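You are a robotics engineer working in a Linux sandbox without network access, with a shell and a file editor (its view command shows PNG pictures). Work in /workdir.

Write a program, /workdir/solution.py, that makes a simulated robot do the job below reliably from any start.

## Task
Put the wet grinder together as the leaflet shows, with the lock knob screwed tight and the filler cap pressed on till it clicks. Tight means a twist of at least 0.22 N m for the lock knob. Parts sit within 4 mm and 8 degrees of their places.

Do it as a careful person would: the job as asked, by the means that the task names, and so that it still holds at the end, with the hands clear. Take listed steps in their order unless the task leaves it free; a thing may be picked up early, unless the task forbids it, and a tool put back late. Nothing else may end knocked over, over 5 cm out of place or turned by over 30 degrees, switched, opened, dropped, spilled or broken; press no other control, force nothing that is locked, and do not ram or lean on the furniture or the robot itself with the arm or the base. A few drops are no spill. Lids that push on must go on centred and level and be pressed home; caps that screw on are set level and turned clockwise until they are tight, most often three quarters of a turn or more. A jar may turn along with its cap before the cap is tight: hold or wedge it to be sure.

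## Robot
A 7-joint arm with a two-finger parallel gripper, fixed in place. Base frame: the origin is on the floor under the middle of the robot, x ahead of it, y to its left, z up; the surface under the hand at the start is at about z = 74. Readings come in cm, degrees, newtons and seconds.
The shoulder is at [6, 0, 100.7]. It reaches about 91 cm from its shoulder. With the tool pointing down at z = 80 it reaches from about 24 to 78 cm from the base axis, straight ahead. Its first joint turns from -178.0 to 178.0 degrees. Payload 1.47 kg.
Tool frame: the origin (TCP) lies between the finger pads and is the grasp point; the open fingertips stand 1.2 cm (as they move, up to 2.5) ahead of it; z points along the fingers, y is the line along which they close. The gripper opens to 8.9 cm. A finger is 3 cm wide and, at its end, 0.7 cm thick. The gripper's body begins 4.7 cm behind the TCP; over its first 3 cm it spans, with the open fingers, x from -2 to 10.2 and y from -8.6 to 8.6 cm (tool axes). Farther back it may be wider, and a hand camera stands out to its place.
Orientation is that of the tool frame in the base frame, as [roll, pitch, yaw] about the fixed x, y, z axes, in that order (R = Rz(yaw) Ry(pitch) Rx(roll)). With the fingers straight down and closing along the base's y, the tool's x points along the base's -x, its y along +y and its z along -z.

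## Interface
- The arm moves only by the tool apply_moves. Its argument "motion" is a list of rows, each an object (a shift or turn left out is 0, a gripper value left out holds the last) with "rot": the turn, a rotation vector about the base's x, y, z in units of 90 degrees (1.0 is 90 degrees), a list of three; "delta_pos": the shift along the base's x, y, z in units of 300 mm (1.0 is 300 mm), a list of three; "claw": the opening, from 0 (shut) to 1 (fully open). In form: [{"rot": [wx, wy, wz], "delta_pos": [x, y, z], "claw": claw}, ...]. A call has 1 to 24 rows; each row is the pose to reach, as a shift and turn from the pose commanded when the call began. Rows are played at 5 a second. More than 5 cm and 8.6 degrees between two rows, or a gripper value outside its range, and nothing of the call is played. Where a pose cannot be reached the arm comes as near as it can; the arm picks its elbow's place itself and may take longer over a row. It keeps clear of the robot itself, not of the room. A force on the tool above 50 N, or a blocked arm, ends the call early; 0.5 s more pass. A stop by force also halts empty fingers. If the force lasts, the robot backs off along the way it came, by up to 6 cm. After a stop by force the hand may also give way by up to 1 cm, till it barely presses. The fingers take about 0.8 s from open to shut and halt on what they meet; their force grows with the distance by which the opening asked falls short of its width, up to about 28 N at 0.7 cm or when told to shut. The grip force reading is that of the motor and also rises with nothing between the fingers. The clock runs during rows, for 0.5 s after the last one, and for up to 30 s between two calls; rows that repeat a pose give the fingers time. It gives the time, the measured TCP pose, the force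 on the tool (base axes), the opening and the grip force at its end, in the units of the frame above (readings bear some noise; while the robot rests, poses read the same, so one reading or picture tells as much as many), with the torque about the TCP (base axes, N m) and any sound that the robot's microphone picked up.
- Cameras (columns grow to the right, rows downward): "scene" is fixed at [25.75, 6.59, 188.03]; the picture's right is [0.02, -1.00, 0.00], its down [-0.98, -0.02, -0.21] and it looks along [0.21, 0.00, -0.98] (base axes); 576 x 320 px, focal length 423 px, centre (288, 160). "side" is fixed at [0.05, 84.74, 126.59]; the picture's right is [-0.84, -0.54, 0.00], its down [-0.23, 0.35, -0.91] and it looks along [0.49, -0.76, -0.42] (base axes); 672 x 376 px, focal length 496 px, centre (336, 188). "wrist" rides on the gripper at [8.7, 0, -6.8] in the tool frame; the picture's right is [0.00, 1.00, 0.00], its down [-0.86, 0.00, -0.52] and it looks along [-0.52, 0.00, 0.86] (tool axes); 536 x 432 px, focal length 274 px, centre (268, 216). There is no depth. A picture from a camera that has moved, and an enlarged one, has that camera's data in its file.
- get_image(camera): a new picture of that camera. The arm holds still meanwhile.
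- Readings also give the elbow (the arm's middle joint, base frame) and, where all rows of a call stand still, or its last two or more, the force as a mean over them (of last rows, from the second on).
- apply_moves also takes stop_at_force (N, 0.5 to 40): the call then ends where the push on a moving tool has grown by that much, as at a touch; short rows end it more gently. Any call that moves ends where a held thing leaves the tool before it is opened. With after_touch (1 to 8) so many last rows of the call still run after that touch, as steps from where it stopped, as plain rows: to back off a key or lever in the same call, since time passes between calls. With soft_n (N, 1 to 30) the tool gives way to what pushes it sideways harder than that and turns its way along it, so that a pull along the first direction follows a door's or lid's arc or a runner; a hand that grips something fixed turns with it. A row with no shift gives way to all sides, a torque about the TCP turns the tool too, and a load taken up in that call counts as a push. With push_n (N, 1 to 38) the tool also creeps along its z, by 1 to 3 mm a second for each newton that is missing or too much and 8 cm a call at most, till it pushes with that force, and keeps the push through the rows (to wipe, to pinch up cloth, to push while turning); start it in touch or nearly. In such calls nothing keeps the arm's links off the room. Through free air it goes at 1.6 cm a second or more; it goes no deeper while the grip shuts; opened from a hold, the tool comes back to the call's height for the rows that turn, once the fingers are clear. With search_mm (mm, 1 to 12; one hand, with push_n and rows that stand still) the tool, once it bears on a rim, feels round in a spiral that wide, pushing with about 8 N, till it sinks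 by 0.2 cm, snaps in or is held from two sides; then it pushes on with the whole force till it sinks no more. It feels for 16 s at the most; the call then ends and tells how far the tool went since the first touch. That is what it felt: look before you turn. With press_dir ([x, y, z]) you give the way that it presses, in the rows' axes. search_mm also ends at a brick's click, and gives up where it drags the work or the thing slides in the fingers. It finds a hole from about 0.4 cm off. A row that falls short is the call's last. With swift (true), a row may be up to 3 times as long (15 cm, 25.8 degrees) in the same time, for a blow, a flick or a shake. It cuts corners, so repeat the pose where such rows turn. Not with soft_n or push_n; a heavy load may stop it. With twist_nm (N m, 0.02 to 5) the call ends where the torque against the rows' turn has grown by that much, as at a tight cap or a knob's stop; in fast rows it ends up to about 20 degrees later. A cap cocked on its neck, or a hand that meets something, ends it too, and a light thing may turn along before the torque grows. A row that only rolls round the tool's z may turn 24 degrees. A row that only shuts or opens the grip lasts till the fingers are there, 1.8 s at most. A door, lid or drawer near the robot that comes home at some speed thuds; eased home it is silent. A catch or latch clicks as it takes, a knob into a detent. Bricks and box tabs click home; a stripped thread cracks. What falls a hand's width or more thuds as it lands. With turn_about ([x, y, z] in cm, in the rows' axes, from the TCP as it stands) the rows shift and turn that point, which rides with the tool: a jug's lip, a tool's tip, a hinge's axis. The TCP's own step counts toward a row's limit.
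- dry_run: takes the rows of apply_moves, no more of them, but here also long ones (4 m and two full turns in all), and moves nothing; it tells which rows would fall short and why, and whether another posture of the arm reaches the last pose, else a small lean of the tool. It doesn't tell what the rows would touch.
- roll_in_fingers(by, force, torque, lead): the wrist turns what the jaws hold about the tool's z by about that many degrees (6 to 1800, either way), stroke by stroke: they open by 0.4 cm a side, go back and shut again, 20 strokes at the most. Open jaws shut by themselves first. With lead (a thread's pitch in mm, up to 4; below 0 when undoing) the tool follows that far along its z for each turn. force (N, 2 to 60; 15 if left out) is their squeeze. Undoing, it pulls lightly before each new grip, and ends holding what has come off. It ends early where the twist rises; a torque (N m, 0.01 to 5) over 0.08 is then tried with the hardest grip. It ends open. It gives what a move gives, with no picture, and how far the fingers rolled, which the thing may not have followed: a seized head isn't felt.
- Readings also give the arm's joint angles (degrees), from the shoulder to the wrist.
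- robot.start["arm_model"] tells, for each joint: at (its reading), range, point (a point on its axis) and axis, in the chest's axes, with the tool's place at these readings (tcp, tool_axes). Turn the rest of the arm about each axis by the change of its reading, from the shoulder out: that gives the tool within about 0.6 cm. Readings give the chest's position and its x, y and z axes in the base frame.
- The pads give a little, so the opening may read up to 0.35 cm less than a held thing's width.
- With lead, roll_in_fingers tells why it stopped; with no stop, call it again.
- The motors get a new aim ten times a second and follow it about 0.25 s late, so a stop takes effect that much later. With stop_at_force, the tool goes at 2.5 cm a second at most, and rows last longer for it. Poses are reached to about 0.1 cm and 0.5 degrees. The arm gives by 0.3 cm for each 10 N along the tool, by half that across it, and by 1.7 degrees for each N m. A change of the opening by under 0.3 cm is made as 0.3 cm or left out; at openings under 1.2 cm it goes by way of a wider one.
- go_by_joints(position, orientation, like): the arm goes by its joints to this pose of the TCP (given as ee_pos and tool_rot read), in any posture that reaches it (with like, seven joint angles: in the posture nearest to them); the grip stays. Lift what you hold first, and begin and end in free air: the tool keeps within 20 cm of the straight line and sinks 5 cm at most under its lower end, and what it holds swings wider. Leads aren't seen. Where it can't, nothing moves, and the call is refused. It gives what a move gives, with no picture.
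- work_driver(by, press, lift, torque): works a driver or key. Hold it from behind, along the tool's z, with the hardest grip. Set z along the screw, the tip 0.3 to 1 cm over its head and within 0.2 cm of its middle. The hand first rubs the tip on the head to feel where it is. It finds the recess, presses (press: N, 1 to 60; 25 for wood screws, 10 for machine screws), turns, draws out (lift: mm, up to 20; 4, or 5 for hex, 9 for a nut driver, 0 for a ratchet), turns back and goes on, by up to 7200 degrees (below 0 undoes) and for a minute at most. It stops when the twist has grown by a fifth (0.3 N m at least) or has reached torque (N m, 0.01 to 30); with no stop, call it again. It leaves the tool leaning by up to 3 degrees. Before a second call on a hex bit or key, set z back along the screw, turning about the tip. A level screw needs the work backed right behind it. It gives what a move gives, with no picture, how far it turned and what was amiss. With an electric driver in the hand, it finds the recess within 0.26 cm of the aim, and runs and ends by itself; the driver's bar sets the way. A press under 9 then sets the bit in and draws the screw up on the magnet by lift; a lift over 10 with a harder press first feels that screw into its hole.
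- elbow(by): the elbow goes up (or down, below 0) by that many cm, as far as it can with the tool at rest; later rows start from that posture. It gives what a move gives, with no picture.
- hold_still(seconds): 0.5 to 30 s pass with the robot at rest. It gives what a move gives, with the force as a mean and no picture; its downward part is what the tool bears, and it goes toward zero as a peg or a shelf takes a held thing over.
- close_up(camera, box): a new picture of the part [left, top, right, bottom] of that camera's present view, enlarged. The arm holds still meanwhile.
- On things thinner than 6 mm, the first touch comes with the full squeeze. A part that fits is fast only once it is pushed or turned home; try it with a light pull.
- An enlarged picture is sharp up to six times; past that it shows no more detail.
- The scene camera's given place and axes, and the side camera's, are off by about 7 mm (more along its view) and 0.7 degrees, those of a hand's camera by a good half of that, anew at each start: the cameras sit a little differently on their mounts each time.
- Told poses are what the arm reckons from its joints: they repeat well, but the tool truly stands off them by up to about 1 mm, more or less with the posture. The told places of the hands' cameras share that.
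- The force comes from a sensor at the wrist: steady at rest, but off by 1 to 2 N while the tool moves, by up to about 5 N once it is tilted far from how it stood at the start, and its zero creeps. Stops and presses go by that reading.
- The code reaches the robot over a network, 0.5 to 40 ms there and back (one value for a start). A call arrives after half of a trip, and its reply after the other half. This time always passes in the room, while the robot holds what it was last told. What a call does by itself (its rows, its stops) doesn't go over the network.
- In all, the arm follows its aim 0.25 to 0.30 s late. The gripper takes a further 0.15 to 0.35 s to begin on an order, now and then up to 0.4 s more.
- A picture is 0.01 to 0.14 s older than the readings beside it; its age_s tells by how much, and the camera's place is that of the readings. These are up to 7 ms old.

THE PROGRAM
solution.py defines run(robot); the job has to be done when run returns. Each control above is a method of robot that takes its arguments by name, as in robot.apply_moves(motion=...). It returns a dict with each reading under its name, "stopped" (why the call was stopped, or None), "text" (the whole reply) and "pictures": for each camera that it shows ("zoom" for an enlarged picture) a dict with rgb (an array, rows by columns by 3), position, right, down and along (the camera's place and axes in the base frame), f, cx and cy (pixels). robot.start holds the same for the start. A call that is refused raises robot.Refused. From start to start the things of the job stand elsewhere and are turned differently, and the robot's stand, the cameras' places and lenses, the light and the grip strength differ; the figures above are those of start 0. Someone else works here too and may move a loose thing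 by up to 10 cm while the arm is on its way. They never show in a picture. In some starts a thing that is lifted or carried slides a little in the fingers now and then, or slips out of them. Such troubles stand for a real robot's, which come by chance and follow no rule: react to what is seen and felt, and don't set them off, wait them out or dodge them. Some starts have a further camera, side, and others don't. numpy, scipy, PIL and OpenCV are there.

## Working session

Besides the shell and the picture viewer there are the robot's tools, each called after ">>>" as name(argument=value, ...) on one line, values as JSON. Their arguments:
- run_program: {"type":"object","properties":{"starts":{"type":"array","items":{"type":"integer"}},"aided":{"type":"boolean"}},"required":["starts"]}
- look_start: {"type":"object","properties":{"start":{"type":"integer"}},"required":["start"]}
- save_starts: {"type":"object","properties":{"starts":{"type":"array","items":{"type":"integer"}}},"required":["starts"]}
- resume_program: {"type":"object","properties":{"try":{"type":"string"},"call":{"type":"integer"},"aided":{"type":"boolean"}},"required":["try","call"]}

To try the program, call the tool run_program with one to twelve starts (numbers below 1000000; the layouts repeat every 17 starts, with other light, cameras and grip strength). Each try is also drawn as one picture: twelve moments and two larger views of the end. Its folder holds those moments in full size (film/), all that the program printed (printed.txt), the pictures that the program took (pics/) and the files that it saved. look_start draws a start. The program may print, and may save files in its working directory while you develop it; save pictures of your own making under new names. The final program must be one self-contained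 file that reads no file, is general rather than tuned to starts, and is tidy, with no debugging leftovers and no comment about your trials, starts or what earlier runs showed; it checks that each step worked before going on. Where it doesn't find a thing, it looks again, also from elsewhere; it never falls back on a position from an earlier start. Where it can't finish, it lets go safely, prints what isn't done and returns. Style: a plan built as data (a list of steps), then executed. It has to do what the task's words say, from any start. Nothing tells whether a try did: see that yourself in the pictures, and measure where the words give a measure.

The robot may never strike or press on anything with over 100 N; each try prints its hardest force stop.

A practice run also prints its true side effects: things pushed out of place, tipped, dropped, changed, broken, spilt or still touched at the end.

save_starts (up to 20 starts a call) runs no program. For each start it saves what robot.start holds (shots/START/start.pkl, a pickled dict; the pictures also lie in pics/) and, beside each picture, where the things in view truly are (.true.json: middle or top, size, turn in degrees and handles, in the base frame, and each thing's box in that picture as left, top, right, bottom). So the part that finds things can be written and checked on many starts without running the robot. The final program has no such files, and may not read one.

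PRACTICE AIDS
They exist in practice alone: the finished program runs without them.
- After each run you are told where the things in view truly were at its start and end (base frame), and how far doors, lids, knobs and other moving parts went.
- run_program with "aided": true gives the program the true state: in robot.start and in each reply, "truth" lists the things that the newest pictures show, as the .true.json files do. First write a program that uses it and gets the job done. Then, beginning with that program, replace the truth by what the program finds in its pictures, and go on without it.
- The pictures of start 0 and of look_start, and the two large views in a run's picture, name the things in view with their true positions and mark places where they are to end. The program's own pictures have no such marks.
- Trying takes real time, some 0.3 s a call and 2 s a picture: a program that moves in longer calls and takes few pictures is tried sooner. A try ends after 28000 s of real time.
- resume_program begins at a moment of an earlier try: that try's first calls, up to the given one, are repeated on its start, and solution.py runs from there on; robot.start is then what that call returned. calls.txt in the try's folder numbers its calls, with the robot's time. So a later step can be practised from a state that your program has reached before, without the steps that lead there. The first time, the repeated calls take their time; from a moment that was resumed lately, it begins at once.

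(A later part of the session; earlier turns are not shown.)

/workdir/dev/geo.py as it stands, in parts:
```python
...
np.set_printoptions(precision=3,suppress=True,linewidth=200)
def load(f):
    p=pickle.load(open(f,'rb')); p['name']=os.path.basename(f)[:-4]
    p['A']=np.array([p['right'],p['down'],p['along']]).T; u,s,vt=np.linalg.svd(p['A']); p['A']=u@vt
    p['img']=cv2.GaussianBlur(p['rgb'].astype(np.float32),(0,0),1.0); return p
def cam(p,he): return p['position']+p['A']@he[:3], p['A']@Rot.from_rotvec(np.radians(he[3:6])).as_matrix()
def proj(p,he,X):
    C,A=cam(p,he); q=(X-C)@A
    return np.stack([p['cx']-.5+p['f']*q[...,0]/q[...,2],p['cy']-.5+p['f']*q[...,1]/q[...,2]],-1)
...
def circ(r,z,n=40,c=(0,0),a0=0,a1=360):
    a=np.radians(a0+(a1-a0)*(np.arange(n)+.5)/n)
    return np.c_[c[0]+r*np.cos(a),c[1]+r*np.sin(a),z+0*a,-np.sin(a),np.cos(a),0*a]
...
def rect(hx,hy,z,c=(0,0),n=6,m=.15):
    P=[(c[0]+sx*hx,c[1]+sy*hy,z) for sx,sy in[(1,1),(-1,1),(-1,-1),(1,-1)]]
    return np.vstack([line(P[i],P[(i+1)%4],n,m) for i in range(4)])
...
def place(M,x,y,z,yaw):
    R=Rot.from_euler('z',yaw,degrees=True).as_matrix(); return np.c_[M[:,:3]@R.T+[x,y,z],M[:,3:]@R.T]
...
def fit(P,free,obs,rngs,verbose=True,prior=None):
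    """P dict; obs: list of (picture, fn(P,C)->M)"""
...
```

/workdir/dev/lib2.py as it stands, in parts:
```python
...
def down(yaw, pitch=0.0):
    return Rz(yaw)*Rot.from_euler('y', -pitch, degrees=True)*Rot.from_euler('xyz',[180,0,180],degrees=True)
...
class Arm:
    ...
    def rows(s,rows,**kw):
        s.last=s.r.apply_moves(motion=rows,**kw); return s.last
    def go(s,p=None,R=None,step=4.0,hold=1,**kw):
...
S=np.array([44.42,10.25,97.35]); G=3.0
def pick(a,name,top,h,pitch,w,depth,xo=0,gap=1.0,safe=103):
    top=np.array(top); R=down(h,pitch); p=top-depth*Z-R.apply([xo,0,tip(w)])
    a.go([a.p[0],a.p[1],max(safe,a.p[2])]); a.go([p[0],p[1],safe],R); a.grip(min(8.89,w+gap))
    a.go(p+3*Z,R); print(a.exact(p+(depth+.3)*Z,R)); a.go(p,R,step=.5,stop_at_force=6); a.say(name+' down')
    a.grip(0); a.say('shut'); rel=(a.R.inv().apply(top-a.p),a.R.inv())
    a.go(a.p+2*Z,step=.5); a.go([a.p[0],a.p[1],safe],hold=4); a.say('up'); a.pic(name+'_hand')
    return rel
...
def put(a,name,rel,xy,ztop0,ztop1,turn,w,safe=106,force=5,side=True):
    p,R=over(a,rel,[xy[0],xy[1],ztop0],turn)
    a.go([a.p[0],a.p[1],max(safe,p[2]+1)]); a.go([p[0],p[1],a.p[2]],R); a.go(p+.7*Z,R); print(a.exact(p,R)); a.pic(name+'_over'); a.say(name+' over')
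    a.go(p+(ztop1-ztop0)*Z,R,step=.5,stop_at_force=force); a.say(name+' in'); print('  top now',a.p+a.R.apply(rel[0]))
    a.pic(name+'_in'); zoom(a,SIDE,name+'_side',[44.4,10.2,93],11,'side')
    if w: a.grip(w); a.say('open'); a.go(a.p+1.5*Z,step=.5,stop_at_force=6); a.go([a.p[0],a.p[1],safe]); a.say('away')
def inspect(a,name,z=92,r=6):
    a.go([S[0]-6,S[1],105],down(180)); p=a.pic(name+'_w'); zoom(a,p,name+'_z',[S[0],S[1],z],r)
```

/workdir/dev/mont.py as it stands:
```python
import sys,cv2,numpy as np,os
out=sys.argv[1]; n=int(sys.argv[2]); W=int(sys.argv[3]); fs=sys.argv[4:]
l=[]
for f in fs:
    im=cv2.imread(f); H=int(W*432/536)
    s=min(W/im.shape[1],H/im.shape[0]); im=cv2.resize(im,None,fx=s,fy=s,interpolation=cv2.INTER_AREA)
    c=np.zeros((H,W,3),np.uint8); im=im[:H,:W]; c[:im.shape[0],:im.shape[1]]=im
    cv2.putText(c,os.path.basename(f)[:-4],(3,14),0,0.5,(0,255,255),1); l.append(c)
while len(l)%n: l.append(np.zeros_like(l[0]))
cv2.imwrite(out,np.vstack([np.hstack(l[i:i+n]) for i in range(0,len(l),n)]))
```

```bash
cd /workdir/runs/009_start0; head -24 printed.txt | sed 's/np.float64//g; s/\([0-9]\.[0-9][0-9][0-9]\)[0-9]*/\1/g' | cut -c1-220; python3 ../../dev/mont.py ../../dev/m1.png 4 440 {ring,drum,washer,holder}_{hand,in,side,z}.png; tail -3 calls.txt
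```

```text
[(0.061), (0.054), (0.040), (0.038), (0.085)]
ring down 18.4 [60.35, -10.24, 77.33] [-179.8, 38.1, -89.9] F [-0.1, 0.2, 0.1] M [-0.03, -0.02, -0.01] w 6.41 0.1 J7 44.3 None []
shut 20.2 [60.34, -10.25, 77.36] [-179.9, 38.1, -89.9] F [-0.2, 0.2, 0.1] M [-0.03, -0.02, -0.01] w 5.15 27.2 J7 44.3 None ['mean force: [-0.19, 0.19, 0.08]']
up 24.3 [60.36, -10.29, 102.9] [-179.9, 38.1, -89.9] F [-0.3, 0.3, -0.6] M [-0.02, -0.04, -0.03] w 5.15 27.4 J7 61.4 None ['mean force: [-0.48, 0.31, -0.15]']
[(0.045), (0.050), (0.086), (0.036), (0.021)]
ring over 33.2 [44.33, 9.52, 100.71] [-179.9, 38.1, -89.9] F [-0.3, 0.2, -0.3] M [-0.04, -0.04, -0.02] w 5.15 28.2 J7 67.0 None []
ring in 41.2 [44.28, 9.56, 84.48] [-179.9, 38.1, -89.9] F [-0.3, 0.3, -0.3] M [-0.04, -0.04, -0.03] w 5.15 27.5 J7 48.9 None []
  top now [44.39 10.28 82.82]
open 42.6 [44.28, 9.56, 84.48] [-179.9, 38.1, -89.9] F [-0.3, 0.3, 0.0] M [-0.04, -0.04, -0.03] w 6.23 0.0 J7 48.9 None ['mean force: [-0.35, 0.28, -0.13]']
away 45.7 [44.26, 9.57, 105.94] [179.9, 38.0, -90.2] F [-0.4, 0.3, -0.4] M [0.0, -0.05, -0.03] w 6.23 0.0 J7 72.3 None []
[(0.066), (0.117), (0.096), (0.073), (0.064)]
drum down 62.3 [39.92, 37.59, 83.61] [179.8, 0.0, 0.0] F [-0.3, 0.1, -0.2] M [-0.02, -0.05, 0.0] w 3.64 0.1 J7 58.7 None []
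shut 63.9 [39.93, 37.63, 83.63] [179.9, 0.0, 0.0] F [-0.1, 1.3, -0.2] M [0.23, -0.04, 0.02] w 2.77 27.6 J7 58.7 None ['mean force: [-0.12, 0.67, -0.02]']
up 68.8 [39.87, 37.62, 106.11] [179.9, 0.0, -0.1] F [-0.2, 0.2, -13.6] M [-0.03, -0.06, 0.0] w 2.77 27.4 J7 51.0 None ['mean force: [-0.35, 0.18, -13.17]']
[(0.072), (0.087), (0.090), (0.065), (0.055)]
drum over 78.1 [44.48, 10.31, 107.37] [179.9, 0.1, -0.1] F [-0.2, 0.2, -13.3] M [-0.03, -0.07, 0.0] w 2.77 28.0 J7 10.8 None []
drum in 85.8 [44.53, 10.28, 92.86] [180.0, -0.3, -0.1] F [-0.9, 0.1, -11.3] M [-0.04, -0.04, 0.0] w 2.77 28.1 J7 11.6 stopped in row 12: the force on the tool changed by as much as was asked; the commanded pose now lies 
  top now [44.47 10.26 91.7 ]
open 88.0 [44.53, 10.27, 92.73] [180.0, -0.2, -0.1] F [-0.2, 0.3, -0.1] M [-0.04, -0.04, 0.0] w 3.64 0.1 J7 11.6 None ['mean force: [-0.64, 0.24, -1.59]']
away 91.1 [44.49, 10.19, 112.02] [180.0, -0.3, -0.1] F [-0.3, 0.3, 0.1] M [-0.04, -0.04, -0.01] w 3.64 0.1 J7 11.2 None []
[(0.022)]
washer down 101.6 [60.32, -20.99, 77.69] [179.6, 0.1, 0.0] F [-0.3, 0.1, 0.1] M [-0.01, -0.04, 0.0] w 3.64 0.0 J7 -22.8 None []
shut 103.2 [60.31, -21.0, 77.7] [179.6, 0.1, 0.0] F [-0.2, 0.1, 0.3] M [-0.02, -0.03, 0.0] w 2.77 27.6 J7 -22.8 None ['mean force: [-0.18, 0.16, 0.14]']
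up 107.2 [60.34, -21.01, 102.95] [179.6, 0.1, 0.0] F [-0.1, 0.2, -0.1] M [-0.03, -0.02, -0.01] w 2.77 27.9 J7 -22.0 None ['mean force: [-0.31, 0.36, 0.22]']
126 163.9 s apply_moves
127 164.0 s get_image
128 164.0 s close_up
```

View /workdir/dev/m1.png

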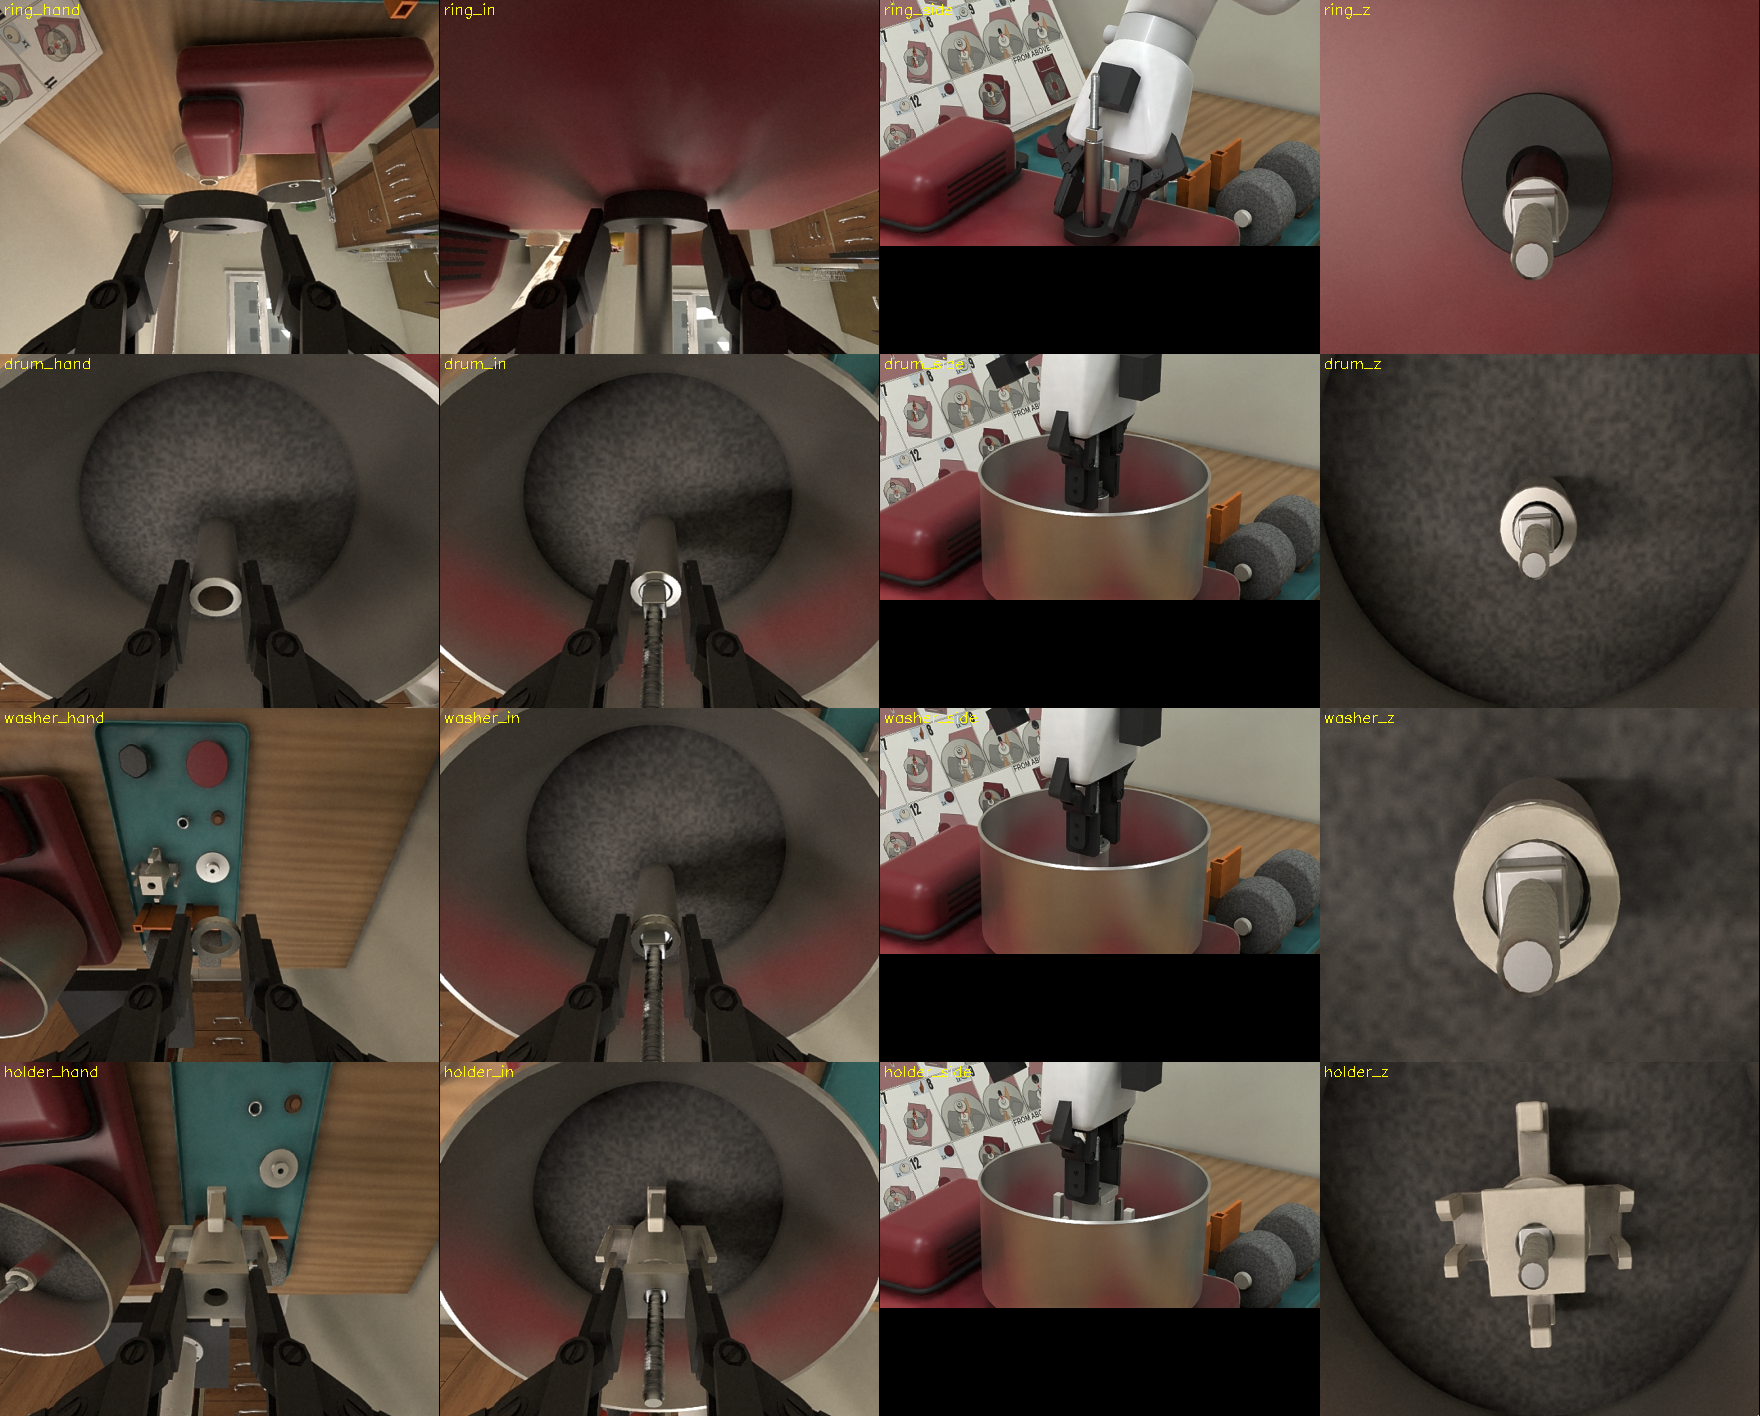

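```bash
cd /workdir; cat dev/lib2.py > solution.py; cat >> solution.py <<'E'
def run(robot):
    a=Arm(robot)
    a.go([44,10,108],down(180),hold=3)
    def st(d,n=2,w=(0,0,0)):
        p=a.p; a.rows([dict(delta_pos=(np.array(d)/30).tolist(),rot=(np.array(w)/90).tolist())]*n)
        print(np.array(d),n,'->',a.p-p,a.last['ee_pos'],a.last['tool_rot'],a.last['joint angles'])
    st([0,0,0]);st([0,0,0]);st([0,0,0],8)
    for i in range(5): st([.03,0,0])
    for i in range(5): st([-.03,0,0])
    for i in range(4): st([0,.03,0])
    for i in range(4): st([0,-.03,0])
    for i in range(4): st([0,0,-.5])
    for i in range(2): st([0,0,1])
    for i in range(2): st([0,0,-1])
    for i in range(4): st([0,0,0],w=(.2,0,0))
    for i in range(4): st([0,0,0],w=(0,.2,0))
E
cat > dev/m5.py <<'E'
from geo import *
P0=pickle.load(open('P0.pkl','rb')); H={k:P0[k] for k in P0 if k[0]=='h' and k[1].isdigit()}
for n in ['drum_hand','drum_over','drum_in']:
    p=load(f'../runs/009_start0/{n}.pkl'); e=np.array(p['ee_pos']); P=dict(H,x=e[0],y=e[1],z=e[2]-1.3)
    f=lambda P,C: place(np.vstack([circ(1.327,0),circ(.908,0)]),P['x'],P['y'],P['z'],0)
    fit(P,['x','y','z'],[(p,f)],[10,6,4,3,2]); print(n,np.array([P['x'],P['y'],P['z']])-e,e)
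E
cd dev; python3 m5.py
```

```text
med res [('drum_hand', 0.2)]
drum_hand [-0.13  -0.052 -1.299] [ 39.87  37.62 106.11]
med res [('drum_over', 0.1)]
drum_over [-0.139 -0.063 -1.794] [ 44.48  10.31 107.37]
med res [('drum_in', 0.3)]
drum_in [-0.047 -0.082 -1.679] [44.53 10.28 92.86]
```

>>> resume_program(try="runs/009_start0", call=128)

```text
start 0: the program ran to its end; ended at 202 s after 38 calls; force stops 0; side effects: none; picture: runs/010_start0/film.png
truly, at the start (base frame, cm): wet grinder middle [49.3, 10.5, 85.6], turned -87.0 degrees; drive ring middle [60.3, -9.5, 75.0], turned -91.0 degrees; grinder drum middle [39.8, 37.6, 79.4], turned -88.0 degrees; nylon washer middle [60.2, -21.0, 75.4], turned -91.0 degrees; roller holder middle [51.3, -10.9, 77.3], turned -91.0 degrees; roller stone middle [36.3, -9.6, 78.2], turned -91.0 degrees; batter wiper middle [43.3, -10.0, 77.7], turned 179.0 degrees; roller stone middle [36.2, -18.9, 78.2], turned -91.0 degrees; batter wiper middle [43.2, -18.0, 77.7], turned 179.0 degrees; pressure plate middle [51.7, -20.1, 75.2], turned -91.0 degrees; steel spring middle [59.8, -15.8, 75.3], turned -91.0 degrees; drum lid middle [63.5, 37.2, 77.9], turned -94.0 degrees; lock knob middle [67.8, -10.1, 75.5], turned -91.0 degrees; filler cap middle [67.4, -19.6, 75.1], turned -91.0 degrees; teal tray middle [51.3, -14.9, 76.7], turned -91.0 degrees
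truly, at the end (base frame, cm): wet grinder middle [49.3, 10.5, 85.6], turned -87.0 degrees; drive ring middle [44.3, 10.3, 82.1], turned -91.0 degrees; grinder drum middle [44.4, 10.2, 88.1], turned -87.0 degrees; nylon washer middle [44.3, 10.2, 91.3], turned -91.0 degrees; roller holder middle [44.4, 10.3, 89.4], turned -87.0 degrees; roller stone middle [36.3, -9.6, 78.2], turned -91.0 degrees; batter wiper middle [43.3, -10.0, 77.7], turned 179.0 degrees; roller stone middle [36.2, -18.9, 78.2], turned -91.0 degrees; batter wiper middle [43.2, -18.0, 77.7], turned 179.0 degrees; pressure plate middle [51.7, -20.1, 75.2], turned -91.0 degrees; steel spring middle [59.8, -15.8, 75.3], turned -91.0 degrees; drum lid middle [63.5, 37.2, 77.9], turned -94.0 degrees; lock knob middle [67.8, -10.1, 75.5], turned -91.0 degrees; filler cap middle [67.4, -19.6, 75.1], turned -91.0 degrees; teal tray middle [51.3, -14.9, 76.7], turned -91.0 degrees
, 11.9]
[0.   0.03 0.  ] 2 -> [ 0.   -0.01  0.  ] [43.89, 10.07, 108.02] [179.8, -0.2, 0.1] [1.8, -17.3, 11.1, 115.7, 3.1, 81.1, 11.9]
[ 0.   -0.03  0.  ] 2 -> [0.   0.01 0.  ] [43.89, 10.08, 108.02] [179.8, -0.2, 0.1] [1.8, -17.3, 11.1, 115.7, 3.1, 81.1, 11.9]
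[ 0.   -0.03  0.  ] 2 -> [0. 0. 0.] [43.89, 10.08, 108.02] [179.8, -0.2, 0.1] [1.8, -17.3, 11.1, 115.7, 3.1, 81.1, 11.9]
[ 0.   -0.03  0.  ] 2 -> [0. 0. 0.] [43.89, 10.08, 108.02] [179.8, -0.2, 0.1] [1.8, -17.3, 11.1, 115.7, 3.1, 81.1, 11.9]
[ 0.   -0.03  0.  ] 2 -> [0. 0. 0.] [43.89, 10.08, 108.02] [179.8, -0.2, 0.1] [1.8, -17.3, 11.1, 115.7, 3.1, 81.1, 11.9]
[ 0.   0.  -0.5] 2 -> [ 0.01  0.   -0.48] [43.9, 10.08, 107.54] [179.8, -0.2, 0.1] [1.9, -17.3, 11.1, 116.5, 3.1, 80.4, 11.9]
[ 0.   0.  -0.5] 2 -> [ 0.03  0.   -0.55] [43.93, 10.08, 106.99] [179.8, -0.2, 0.1] [1.9, -17.3, 11.1, 117.4, 3.1, 79.5, 11.9]
[ 0.   0.  -0.5] 2 -> [-0.02 -0.02 -0.52] [43.91, 10.06, 106.47] [179.8, -0.2, 0.1] [1.9, -17.4, 11.1, 118.3, 3.2, 78.6, 11.9]
[ 0.   0.  -0.5] 2 -> [ 0.   0.  -0.4] [43.91, 10.06, 106.07] [179.8, -0.2, 0.1] [1.9, -17.4, 11.2, 119.0, 3.2, 77.9, 11.8]
[0 0 1] 2 -> [-0.03 -0.01  0.97] [43.88, 10.05, 107.04] [179.8, -0.3, 0.1] [1.9, -17.4, 11.1, 117.4, 3.1, 79.5, 11.8]
[0 0 1] 2 -> [0.11 0.   0.99] [43.99, 10.05, 108.03] [179.8, -0.2, 0.1] [1.9, -17.1, 11.0, 115.6, 3.1, 81.1, 11.9]
[ 0  0 -1] 2 -> [-0.07 -0.03 -0.99] [43.92, 10.02, 107.04] [179.8, -0.2, 0.1] [1.9, -17.4, 11.0, 117.4, 3.1, 79.5, 11.8]
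[ 0  0 -1] 2 -> [ 0.02  0.   -0.99] [43.94, 10.02, 106.05] [179.8, -0.2, 0.1] [2.0, -17.3, 11.1, 119.0, 3.1, 77.9, 11.8]
[0 0 0] 2 -> [ 0.   -0.01  0.  ] [43.94, 10.01, 106.05] [-179.7, -0.2, 0.1] [1.9, -17.5, 10.8, 119.1, 3.6, 77.8, 11.5]
[0 0 0] 2 -> [0. 0. 0.] [43.94, 10.01, 106.05] [-179.7, -0.2, 0.1] [1.9, -17.5, 10.8, 119.1, 3.6, 77.8, 11.5]
[0 0 0] 2 -> [0. 0. 0.] [43.94, 10.01, 106.05] [-179.7, -0.2, 0.1] [1.9, -17.5, 10.8, 119.1, 3.6, 77.8, 11.5]
[0 0 0] 2 -> [ 0.   -0.01  0.  ] [43.94, 10.0, 106.05] [-179.2, -0.2, 0.1] [1.9, -17.5, 10.6, 119.2, 4.0, 77.7, 11.1]
[0 0 0] 2 -> [0. 0. 0.] [43.94, 10.0, 106.05] [-179.2, -0.2, 0.1] [1.9, -17.5, 10.6, 119.2, 4.0, 77.7, 11.1]
[0 0 0] 2 -> [0.01 0.   0.  ] [43.95, 10.0, 106.05] [-179.2, 0.3, 0.1] [1.9, -17.1, 10.6, 118.7, 4.0, 78.2, 11.1]
[0 0 0] 2 -> [0. 0. 0.] [43.95, 10.0, 106.05] [-179.2, 0.3, 0.1] [1.9, -17.1, 10.6, 118.7, 4.0, 78.2, 11.1]
[0 0 0] 2 -> [0. 0. 0.] [43.95, 10.0, 106.05] [-179.2, 0.3, 0.1] [1.9, -17.1, 10.6, 118.7, 4.0, 78.2, 11.1]
```

```bash
cd /workdir; head -18 runs/010_start0/printed.txt | cut -c1-120
```

```text
[0 0 0] 2 -> [-0.01  0.    0.  ] [43.9, 9.97, 108.03] [179.8, -0.2, 0.1] [1.8, -17.3, 11.0, 115.7, 3.1, 81.1, 11.8]
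[0 0 0] 2 -> [0. 0. 0.] [43.9, 9.97, 108.03] [179.8, -0.2, 0.1] [1.8, -17.3, 11.0, 115.7, 3.1, 81.1, 11.8]
[0 0 0] 8 -> [0. 0. 0.] [43.9, 9.97, 108.03] [179.8, -0.2, 0.1] [1.8, -17.3, 11.0, 115.7, 3.1, 81.1, 11.8]
[0.03 0.   0.  ] 2 -> [0.13 0.04 0.01] [44.03, 10.01, 108.04] [179.8, -0.2, 0.1] [1.8, -17.1, 11.0, 115.5, 3.0, 81.1, 11
[0.03 0.   0.  ] 2 -> [-0.01  0.    0.  ] [44.02, 10.01, 108.04] [179.8, -0.2, 0.1] [1.8, -17.1, 11.0, 115.5, 3.0, 81.1,
[0.03 0.   0.  ] 2 -> [0.01 0.   0.  ] [44.03, 10.01, 108.04] [179.8, -0.2, 0.1] [1.8, -17.1, 11.0, 115.5, 3.0, 81.1, 11
[0.03 0.   0.  ] 2 -> [ 0.07 -0.02 -0.01] [44.1, 9.99, 108.03] [179.8, -0.2, 0.1] [1.8, -16.9, 11.0, 115.4, 3.0, 81.1, 1
[0.03 0.   0.  ] 2 -> [-0.01  0.    0.  ] [44.09, 9.99, 108.03] [179.8, -0.2, 0.1] [1.8, -16.9, 11.0, 115.4, 3.0, 81.1, 
[-0.03  0.    0.  ] 2 -> [0.01 0.   0.  ] [44.1, 9.99, 108.03] [179.8, -0.2, 0.1] [1.8, -16.9, 11.0, 115.4, 3.0, 81.1, 1
[-0.03  0.    0.  ] 2 -> [-0.08 -0.02  0.  ] [44.02, 9.97, 108.03] [179.8, -0.3, 0.1] [1.8, -17.1, 11.0, 115.5, 3.0, 81.
[-0.03  0.    0.  ] 2 -> [ 0.    0.   -0.01] [44.02, 9.97, 108.02] [179.8, -0.2, 0.1] [1.8, -17.1, 11.0, 115.5, 3.0, 81.
[-0.03  0.    0.  ] 2 -> [0. 0. 0.] [44.02, 9.97, 108.02] [179.8, -0.2, 0.1] [1.8, -17.1, 11.0, 115.5, 3.0, 81.1, 11.8]
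[-0.03  0.    0.  ] 2 -> [0. 0. 0.] [44.02, 9.97, 108.02] [179.8, -0.2, 0.1] [1.8, -17.1, 11.0, 115.5, 3.0, 81.1, 11.8]
[0.   0.03 0.  ] 2 -> [-0.13  0.11  0.  ] [43.89, 10.08, 108.02] [179.8, -0.2, 0.1] [1.9, -17.3, 11.1, 115.7, 3.1, 81.1,
[0.   0.03 0.  ] 2 -> [0. 0. 0.] [43.89, 10.08, 108.02] [179.8, -0.2, 0.1] [1.8, -17.3, 11.1, 115.7, 3.1, 81.1, 11.9]
[0.   0.03 0.  ] 2 -> [0. 0. 0.] [43.89, 10.08, 108.02] [179.8, -0.2, 0.1] [1.8, -17.3, 11.1, 115.7, 3.1, 81.1, 11.9]
[0.   0.03 0.  ] 2 -> [ 0.   -0.01  0.  ] [43.89, 10.07, 108.02] [179.8, -0.2, 0.1] [1.8, -17.3, 11.1, 115.7, 3.1, 81.1,
[ 0.   -0.03  0.  ] 2 -> [0.   0.01 0.  ] [43.89, 10.08, 108.02] [179.8, -0.2, 0.1] [1.8, -17.3, 11.1, 115.7, 3.1, 81.1,
```

```bash
cd /workdir; cat >> dev/lib2.py <<'E'
def exact(s,p,R):
    s.go(p+.25*Z,R); s.go(p,R); return np.round(s.p-p,2)
Arm.exact=exact
def at(r,a): return S[:2]+r*np.array([np.cos(np.radians(a+G)),np.sin(np.radians(a+G))])
E
cat dev/lib2.py > solution.py; cat >> solution.py <<'E'
def run(robot):
    a=Arm(robot)
    rel=pick(a,'stone1',[36.437,-10.234,82.05],269.2,0,7.6,4.6,xo=-0.5,gap=.8)
    put(a,'stone1',rel,at(5.75,-90),97.8,90.5,G+.8,8.2,safe=108,force=6)
    rel=pick(a,'stone2',[36.337,-19.532,82.05],269.2,0,7.6,4.6,xo=-0.5,gap=.8)
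    put(a,'stone2',rel,at(5.75,90),97.8,90.5,G+.8+180,8.2,safe=108,force=6)
    inspect(a,'stones',90,10)
    rel=pick(a,'wiper1',[43.462,-7.615,81.06],269.2,0,1.48,1.5,xo=0.6)
    put(a,'wiper1',rel,at(3.6,180),96,90.5,G+.8-90,2.3,safe=108)
    rel=pick(a,'wiper2',[43.35,-15.615,81.06],89.2,0,1.48,1.5,xo=-0.6)
    put(a,'wiper2',rel,at(3.6,0),96,90.5,G+.8+90,2.3,safe=108)
    inspect(a,'wipers',90,10)
    rel=pick(a,'plate',[51.829,-20.113,76.19],180,0,2.28,0.95)
    put(a,'plate',rel,S,S[2]+2.1,93.5,0,3.1)
    rel=pick(a,'spring',[59.891,-15.856,76.25],180,0,1.8,1.3)
    put(a,'spring',rel,S,S[2]+2.2,95.5,0,2.6)
    inspect(a,'spring',94,4)
    rel=pick(a,'knob',[68.0,-10.1,76.78],179.3,0,3.45,1.3)
    put(a,'knob',rel,S,S[2]+2.7,96.5,0,0)
E
```

```text
(no output)
```

>>> resume_program(try="runs/009_start0", call=128)

```text
start 0: the program ran to its end; ended at 376 s after 168 calls; force stops 1, the hardest at 71 N; side effects: grinder knob is still touched; picture: runs/011_start0/film.png
truly, at the start (base frame, cm): wet grinder middle [49.3, 10.5, 85.6], turned -87.0 degrees; drive ring middle [60.3, -9.5, 75.0], turned -91.0 degrees; grinder drum middle [39.8, 37.6, 79.4], turned -88.0 degrees; nylon washer middle [60.2, -21.0, 75.4], turned -91.0 degrees; roller holder middle [51.3, -10.9, 77.3], turned -91.0 degrees; roller stone middle [36.3, -9.6, 78.2], turned -91.0 degrees; batter wiper middle [43.3, -10.0, 77.7], turned 179.0 degrees; roller stone middle [36.2, -18.9, 78.2], turned -91.0 degrees; batter wiper middle [43.2, -18.0, 77.7], turned 179.0 degrees; pressure plate middle [51.7, -20.1, 75.2], turned -91.0 degrees; steel spring middle [59.8, -15.8, 75.3], turned -91.0 degrees; drum lid middle [63.5, 37.2, 77.9], turned -94.0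 degrees; lock knob middle [67.8, -10.1, 75.5], turned -91.0 degrees; filler cap middle [67.4, -19.6, 75.1], turned -91.0 degrees; teal tray middle [51.3, -14.9, 76.7], turned -91.0 degrees
truly, at the end (base frame, cm): wet grinder middle [49.3, 10.5, 85.6], turned -87.0 degrees; grinder drum middle [44.4, 10.3, 88.1], turned -84.0 degrees; roller holder middle [44.3, 10.3, 89.5], turned -85.0 degrees; roller stone middle [44.6, 5.3, 88.3], turned -86.0 degrees; batter wiper middle [43.3, -10.0, 77.7], turned 179.0 degrees; roller stone middle [43.8, 15.4, 88.3], turned 95.0 degrees; batter wiper middle [50.4, 10.8, 90.3], turned -86.0 degrees; pressure plate middle [54.4, -15.2, 75.2], turned -93.0 degrees; steel spring middle [44.4, 10.2, 93.3], turned -92.0 degrees; drum lid middle [63.5, 37.2, 77.9], turned -94.0 degrees; lock knob middle [44.3, 10.3, 97.8], turned -91.0 degrees; filler cap middle [67.4, -19.6, 75.1], turned -91.0 degrees; teal tray middle [51.3, -14.9, 76.7], turned -91.0 degrees
2, 0.3] F [-0.1, 0.2, -0.4] M [-0.02, -0.03, 0.01] w 2.81 0.1 J7 -19.6 None ['stops so far: 1, the hardest at 71 N']
shut 334.1 [59.92, -15.91, 77.4] [179.9, -0.2, 0.3] F [-0.1, 0.1, -0.5] M [-0.01, -0.03, 0.0] w 1.8 27.5 J7 -19.6 None ['mean force: [-0.12, 0.16, -0.48]', 'stops so far: 1, the hardest at 71 N']
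up 338.2 [59.87, -15.83, 102.97] [179.9, -0.2, 0.3] F [-0.2, 0.2, -0.7] M [-0.02, -0.04, 0.0] w 1.8 27.9 J7 -17.9 None ['mean force: [-0.37, 0.11, -0.44]', 'stops so far: 1, the hardest at 71 N']
[-0.05 -0.05 -0.06]
spring over 344.5 [44.4, 10.15, 100.64] [179.9, -0.2, 0.3] F [-0.2, 0.0, -0.7] M [0.01, -0.03, 0.0] w 1.8 27.7 J7 12.4 None ['stops so far: 1, the hardest at 71 N']
spring in 346.9 [44.51, 10.24, 96.64] [179.9, -0.1, 0.3] F [-0.3, 0.0, -0.5] M [0.02, -0.05, 0.0] w 1.8 27.3 J7 12.7 None ['stops so far: 1, the hardest at 71 N']
  top now [44.48 10.29 95.49]
open 348.4 [44.51, 10.23, 96.66] [179.9, -0.2, 0.3] F [-0.2, -0.1, -0.5] M [0.02, -0.04, 0.0] w 2.59 0.1 J7 12.7 None ['mean force: [-0.25, -0.05, -0.52]', 'stops so far: 1, the hardest at 71 N']
away 350.8 [44.48, 10.21, 106.02] [179.9, -0.2, 0.3] F [-0.3, 0.1, -0.8] M [0.0, -0.05, 0.0] w 2.59 0.0 J7 12.5 None ['stops so far: 1, the hardest at 71 N']
[0.06 0.03 0.06]
knob down 362.6 [67.99, -10.07, 77.85] [-179.8, 0.0, -1.1] F [-0.3, 0.0, -0.5] M [0.01, -0.06, -0.01] w 4.46 0.1 J7 -9.8 None ['stops so far: 1, the hardest at 71 N']
shut 364.0 [68.0, -10.06, 77.85] [-179.8, 0.0, -1.1] F [-0.2, 0.3, -0.4] M [0.01, -0.05, -0.01] w 3.82 27.9 J7 -9.7 None ['mean force: [-0.23, 0.13, -0.38]', 'stops so far: 1, the hardest at 71 N']
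up 368.1 [67.99, -10.14, 102.95] [-179.8, 0.0, -1.1] F [-0.4, 0.2, -0.8] M [-0.01, -0.07, -0.01] w 3.82 27.8 J7 -9.1 None ['mean force: [-0.49, 0.1, -0.56]', 'stops so far: 1, the hardest at 71 N']
[ 0.02  0.08 -0.03]
knob over 374.6 [44.44, 10.37, 101.09] [-179.7, 0.0, -1.1] F [-0.3, 0.1, -0.9] M [0.0, -0.06, 0.01] w 3.82 27.8 J7 14.1 None ['stops so far: 1, the hardest at 71 N']
knob in 376.0 [44.45, 10.28, 100.03] [-179.9, -0.1, -1.1] F [-0.6, 0.0, 0.3] M [-0.01, -0.04, -0.01] w 3.82 27.6 J7 14.2 stopped in row 4: the force on the tool changed by as much as was asked; the commanded pose now lies on the row's line, as far along as the tool got ['stops so far: 1, the hardest at 71 N', "stopped in row 4: the force on the tool changed by as much as was asked; the commanded pose now lies on the row's line, as far along as the tool got"]
  top now [44.45 10.24 98.96]
```

```bash
cd /workdir/runs/011_start0; head -56 printed.txt | sed "s/\['mean force.*//; s/\['stops so.*//; s/the force on the tool changed.*//" | grep -v -E "^(up|away|open)" | cut -c1-260; python3 ../../dev/mont.py ../../dev/m1.png 4 400 stone1_{hand,in}.png stone2_in.png stones_z.png wiper1_{hand,in,side}.png wiper2_{hand,in}.png wipers_z.png plate_hand.png knob_in.png
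```

```text
[ 0.05  0.03 -0.04]
stone1 down 176.2 [36.5, -9.72, 79.13] [-180.0, -0.1, 89.4] F [-0.1, 0.2, -0.1] M [-0.04, -0.01, 0.01] w 8.42 0.0 J7 -99.1 None []
shut 178.1 [36.37, -9.67, 79.1] [-179.9, 0.1, 89.0] F [-2.6, -0.2, -0.2] M [-0.02, 0.05, -0.01] w 7.56 28.0 J7 -98.1 None 
[ 0.02  0.02 -0.02]
stone1 over 188.7 [44.64, 5.09, 94.83] [-179.7, 0.2, 92.8] F [-0.2, 0.2, -5.3] M [0.0, -0.04, 0.01] w 7.56 27.5 J7 -82.0 None []
stone1 in 192.1 [44.63, 5.12, 89.18] [179.9, 0.2, 92.8] F [-0.2, 0.3, -4.9] M [-0.03, -0.01, 0.0] w 7.56 27.7 J7 -82.6 stopped in row 14: 
  top now [44.72  4.57 92.13]
[ 0.07 -0.01 -0.02]
stone2 down 207.7 [36.26, -19.06, 79.08] [179.9, 0.2, 89.2] F [-0.3, 0.3, -0.2] M [-0.05, -0.04, 0.01] w 8.53 0.2 J7 -119.9 None []
shut 209.7 [36.24, -19.05, 79.09] [-179.9, 0.1, 89.1] F [-2.9, 0.4, 0.9] M [-0.05, -0.03, 0.0] w 7.6 27.0 J7 -119.8 None 
[-0.09 -0.02 -0.06]
stone2 over 224.1 [44.16, 15.5, 94.78] [-179.6, 0.4, -86.8] F [0.0, 0.1, -5.2] M [-0.04, -0.01, 0.01] w 7.6 28.0 J7 103.3 None []
stone2 in 227.3 [44.28, 15.55, 89.21] [-179.8, 0.1, -87.1] F [-0.1, 0.0, -5.2] M [-0.02, -0.02, 0.01] w 7.6 27.6 J7 106.0 stopped in row 14: 
  top now [44.15 16.02 92.17]
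[0.35 0.66 1.62]
wiper1 down 244.6 [44.19, -7.89, 85.92] [179.1, -4.3, 89.7] F [-0.8, 0.0, 3.0] M [0.26, -0.04, 0.05] w 2.45 0.1 J7 -104.7 stopped in row 1: 
shut 245.9 [44.23, -7.91, 85.95] [179.0, -3.6, 89.6] F [-0.2, 0.5, 3.6] M [0.29, 0.01, -0.02] w 0.0 22.7 J7 -103.8 None 
[-0.03  0.01 -0.05]
wiper1 over 256.8 [40.55, 9.29, 100.84] [179.0, -3.7, 3.5] F [-0.2, -0.1, -0.3] M [0.01, -0.05, 0.01] w 0.0 22.6 J7 8.7 None 
wiper1 in 259.7 [40.59, 9.25, 95.42] [179.0, -3.6, 3.0] F [-0.2, -0.1, -0.2] M [0.02, -0.04, 0.01] w 0.0 22.3 J7 9.6 None 
  top now [40.84 10.03 90.53]
[ 0.04  0.06 -0.04]
wiper2 down 274.8 [43.34, -16.23, 82.06] [180.0, -0.1, -90.6] F [-0.4, 0.0, -0.2] M [-0.01, -0.07, 0.01] w 2.59 0.0 J7 67.2 None 
shut 276.1 [43.33, -16.23, 82.06] [180.0, -0.1, -91.1] F [-0.7, 0.0, 0.0] M [0.0, -0.03, 0.01] w 1.48 28.1 J7 67.6 None 
[ 0.07  0.04 -0.08]
wiper2 over 287.5 [48.7, 10.5, 96.92] [179.9, 0.2, 3.2] F [-0.1, 0.0, -0.5] M [0.0, -0.02, 0.01] w 1.48 28.0 J7 9.7 None 
wiper2 in 288.8 [48.67, 10.48, 96.27] [179.9, -0.1, 3.1] F [-0.5, 0.6, -0.3] M [0.02, -0.04, 0.0] w 1.48 28.1 J7 9.7 stopped in row 4: 
  top now [48.06 10.45 95.27]
[-0.06  0.   -0.  ]
plate down 304.5 [51.92, -20.14, 77.75] [179.7, 0.3, 0.3] F [-0.2, 0.3, -0.4] M [-0.04, -0.04, 0.0] w 3.28 0.1 J7 -28.3 None 
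shut 306.2 [51.92, -20.14, 77.75] [179.7, 0.3, 0.3] F [-0.3, 0.2, -0.5] M [-0.02, -0.06, 0.0] w 0.0 22.3 J7 -28.3 None 
[ 0.01 -0.01 -0.06]
plate over 316.6 [44.52, 10.21, 100.95] [179.7, 0.3, 0.3] F [-0.2, 0.2, -0.3] M [-0.03, -0.04, 0.0] w 0.0 22.1 J7 12.6 None 
plate in 318.2 [44.51, 10.2, 99.73] [179.7, 0.3, 0.3] F [-0.7, 0.1, 0.4] M [-0.01, -0.05, 0.01] w 0.0 22.5 J7 12.6 stopped in row 5: 
  top now [44.42 10.23 98.17]
[ 0.01 -0.03  0.02]
spring down 332.6 [59.92, -15.91, 77.41] [179.9, -0.2, 0.3] F [-0.1, 0.2, -0.4] M [-0.02, -0.03, 0.01] w 2.81 0.1 J7 -19.6 None 
shut 334.1 [59.92, -15.91, 77.4] [179.9, -0.2, 0.3] F [-0.1, 0.1, -0.5] M [-0.01, -0.03, 0.0] w 1.8 27.5 J7 -19.6 None 
[-0.05 -0.05 -0.06]
spring over 344.5 [44.4, 10.15, 100.64] [179.9, -0.2, 0.3] F [-0.2, 0.0, -0.7] M [0.01, -0.03, 0.0] w 1.8 27.7 J7 12.4 None 
```

View /workdir/dev/m1.png

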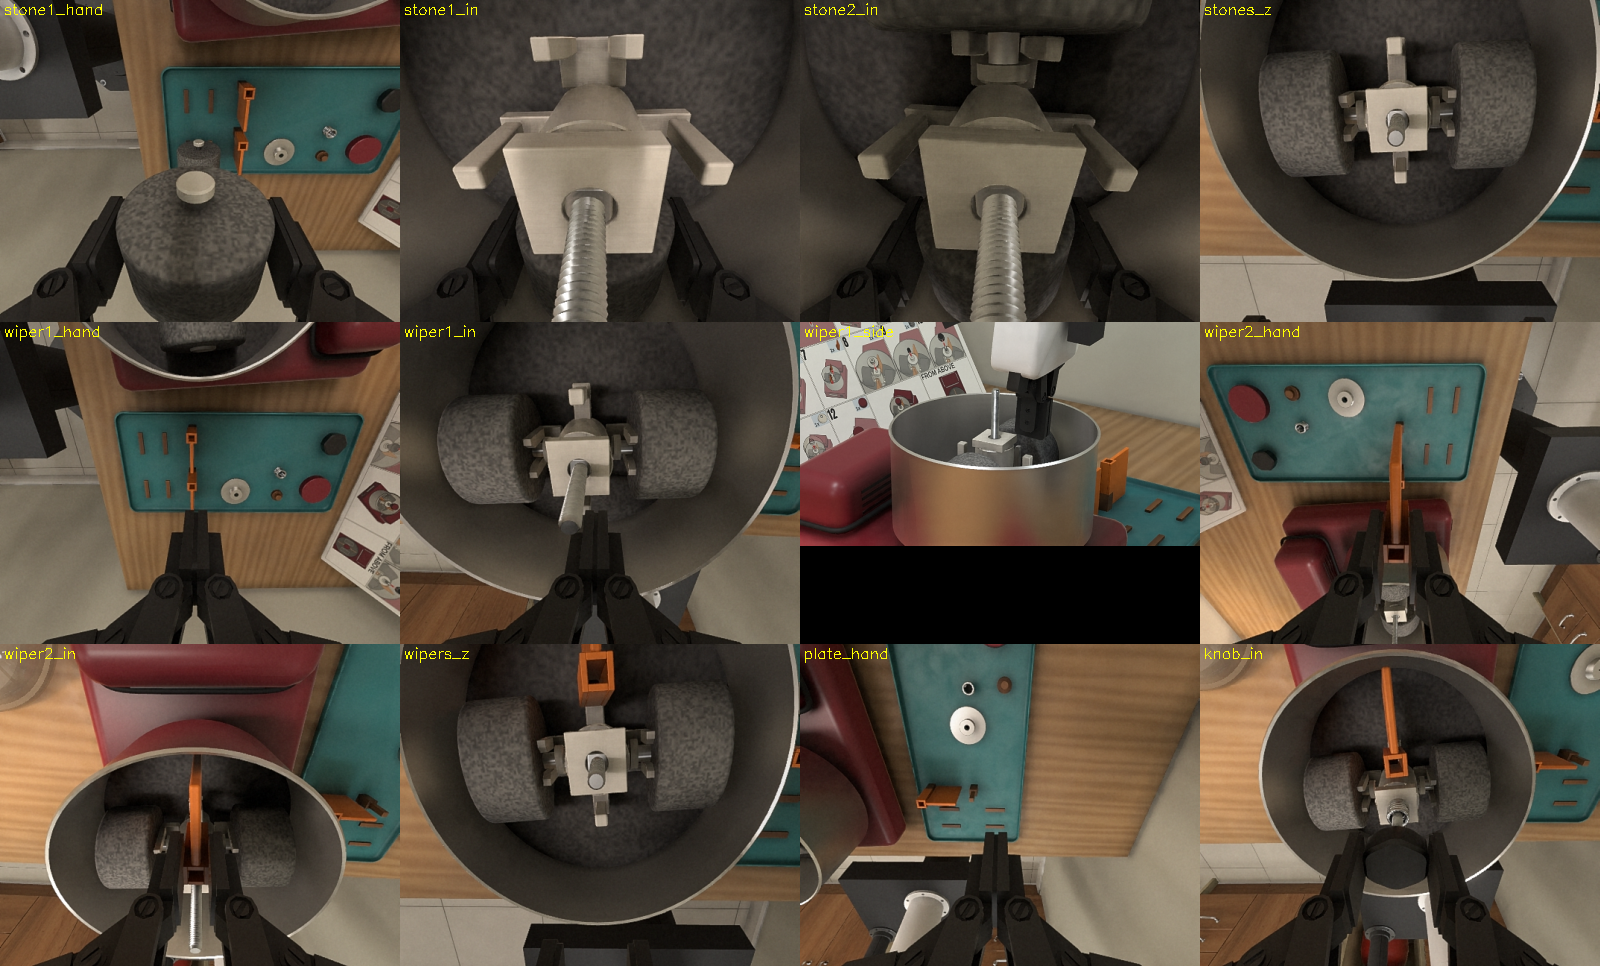

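```bash
cd /workdir; grep -n -E "get_image|close_up" runs/011_start0/calls.txt | sed -n 24,46p | awk '{print $1,$2,$4}' | tr '\n' ';'; ls runs/011_start0/film; cat > dev/vis0.py <<'E'
from scipy.optimize import least_squares
E
python3 - <<'E'
s=open('/workdir/dev/geo.py').read()
s=s[s.index('def load'):].replace('def proj(','def gproj(').replace('proj(p,h','gproj(p,h').replace('ggproj','gproj')
import pickle
P0=pickle.load(open('/workdir/dev/P0.pkl','rb'))
open('/workdir/dev/vis0.py','w').write('import os\nfrom scipy.optimize import least_squares\n'+s+'\nHE='+repr({k:float(P0[k]) for k in P0 if k[0]=='h' and k[1].isdigit()})+'''
def fitpose(name,M,x,y,z,a,free,rngs=(20,12,8,4)):
    P=dict(HE,x=x,y=y,z=z,a=a); f=lambda P,C: place(M,P['x'],P['y'],P['z'],P['a'])
    fit(P,free,[(load(name+'.pkl'),f)],rngs); r=np.array([P[k] for k in 'xyza']); print(name,r); return r
HOLD=np.vstack([rect(1.636,1.636,0)]+[rect(.387,.387,-1.347,(s*3.6,0),3,.3) for s in(1,-1)])
''')
E
cd runs/011_start0; python3 ../../dev/mont.py ../../dev/m1.png 3 536 wipers_w.png plate_over.png spring_z.png
```

```text
128:128 164.0 close_up;139:139 182.2 get_image;145:145 188.7 get_image;147:147 192.1 get_image;148:148 192.1 close_up;162:162 213.8 get_image;169:169 224.1 get_image;171:171 227.4 get_image;172:172 227.4 close_up;177:177 234.6 get_image;178:178 234.7 close_up;189:189 249.6 get_image;195:195 256.8 get_image;197:197 259.8 get_image;198:198 259.8 close_up;212:212 280.0 get_image;218:218 287.5 get_image;220:220 288.8 get_image;221:221 288.8 close_up;226:226 294.2 get_image;227:227 294.3 close_up;238:238 310.3 get_image;244:244 316.7 get_image;00_164s.png
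01_173s.png
02_193s.png
03_204s.png
04_227s.png
05_240s.png
06_268s.png
07_284s.png
08_316s.png
09_333s.png
10_372s.png
11_376s.png
```

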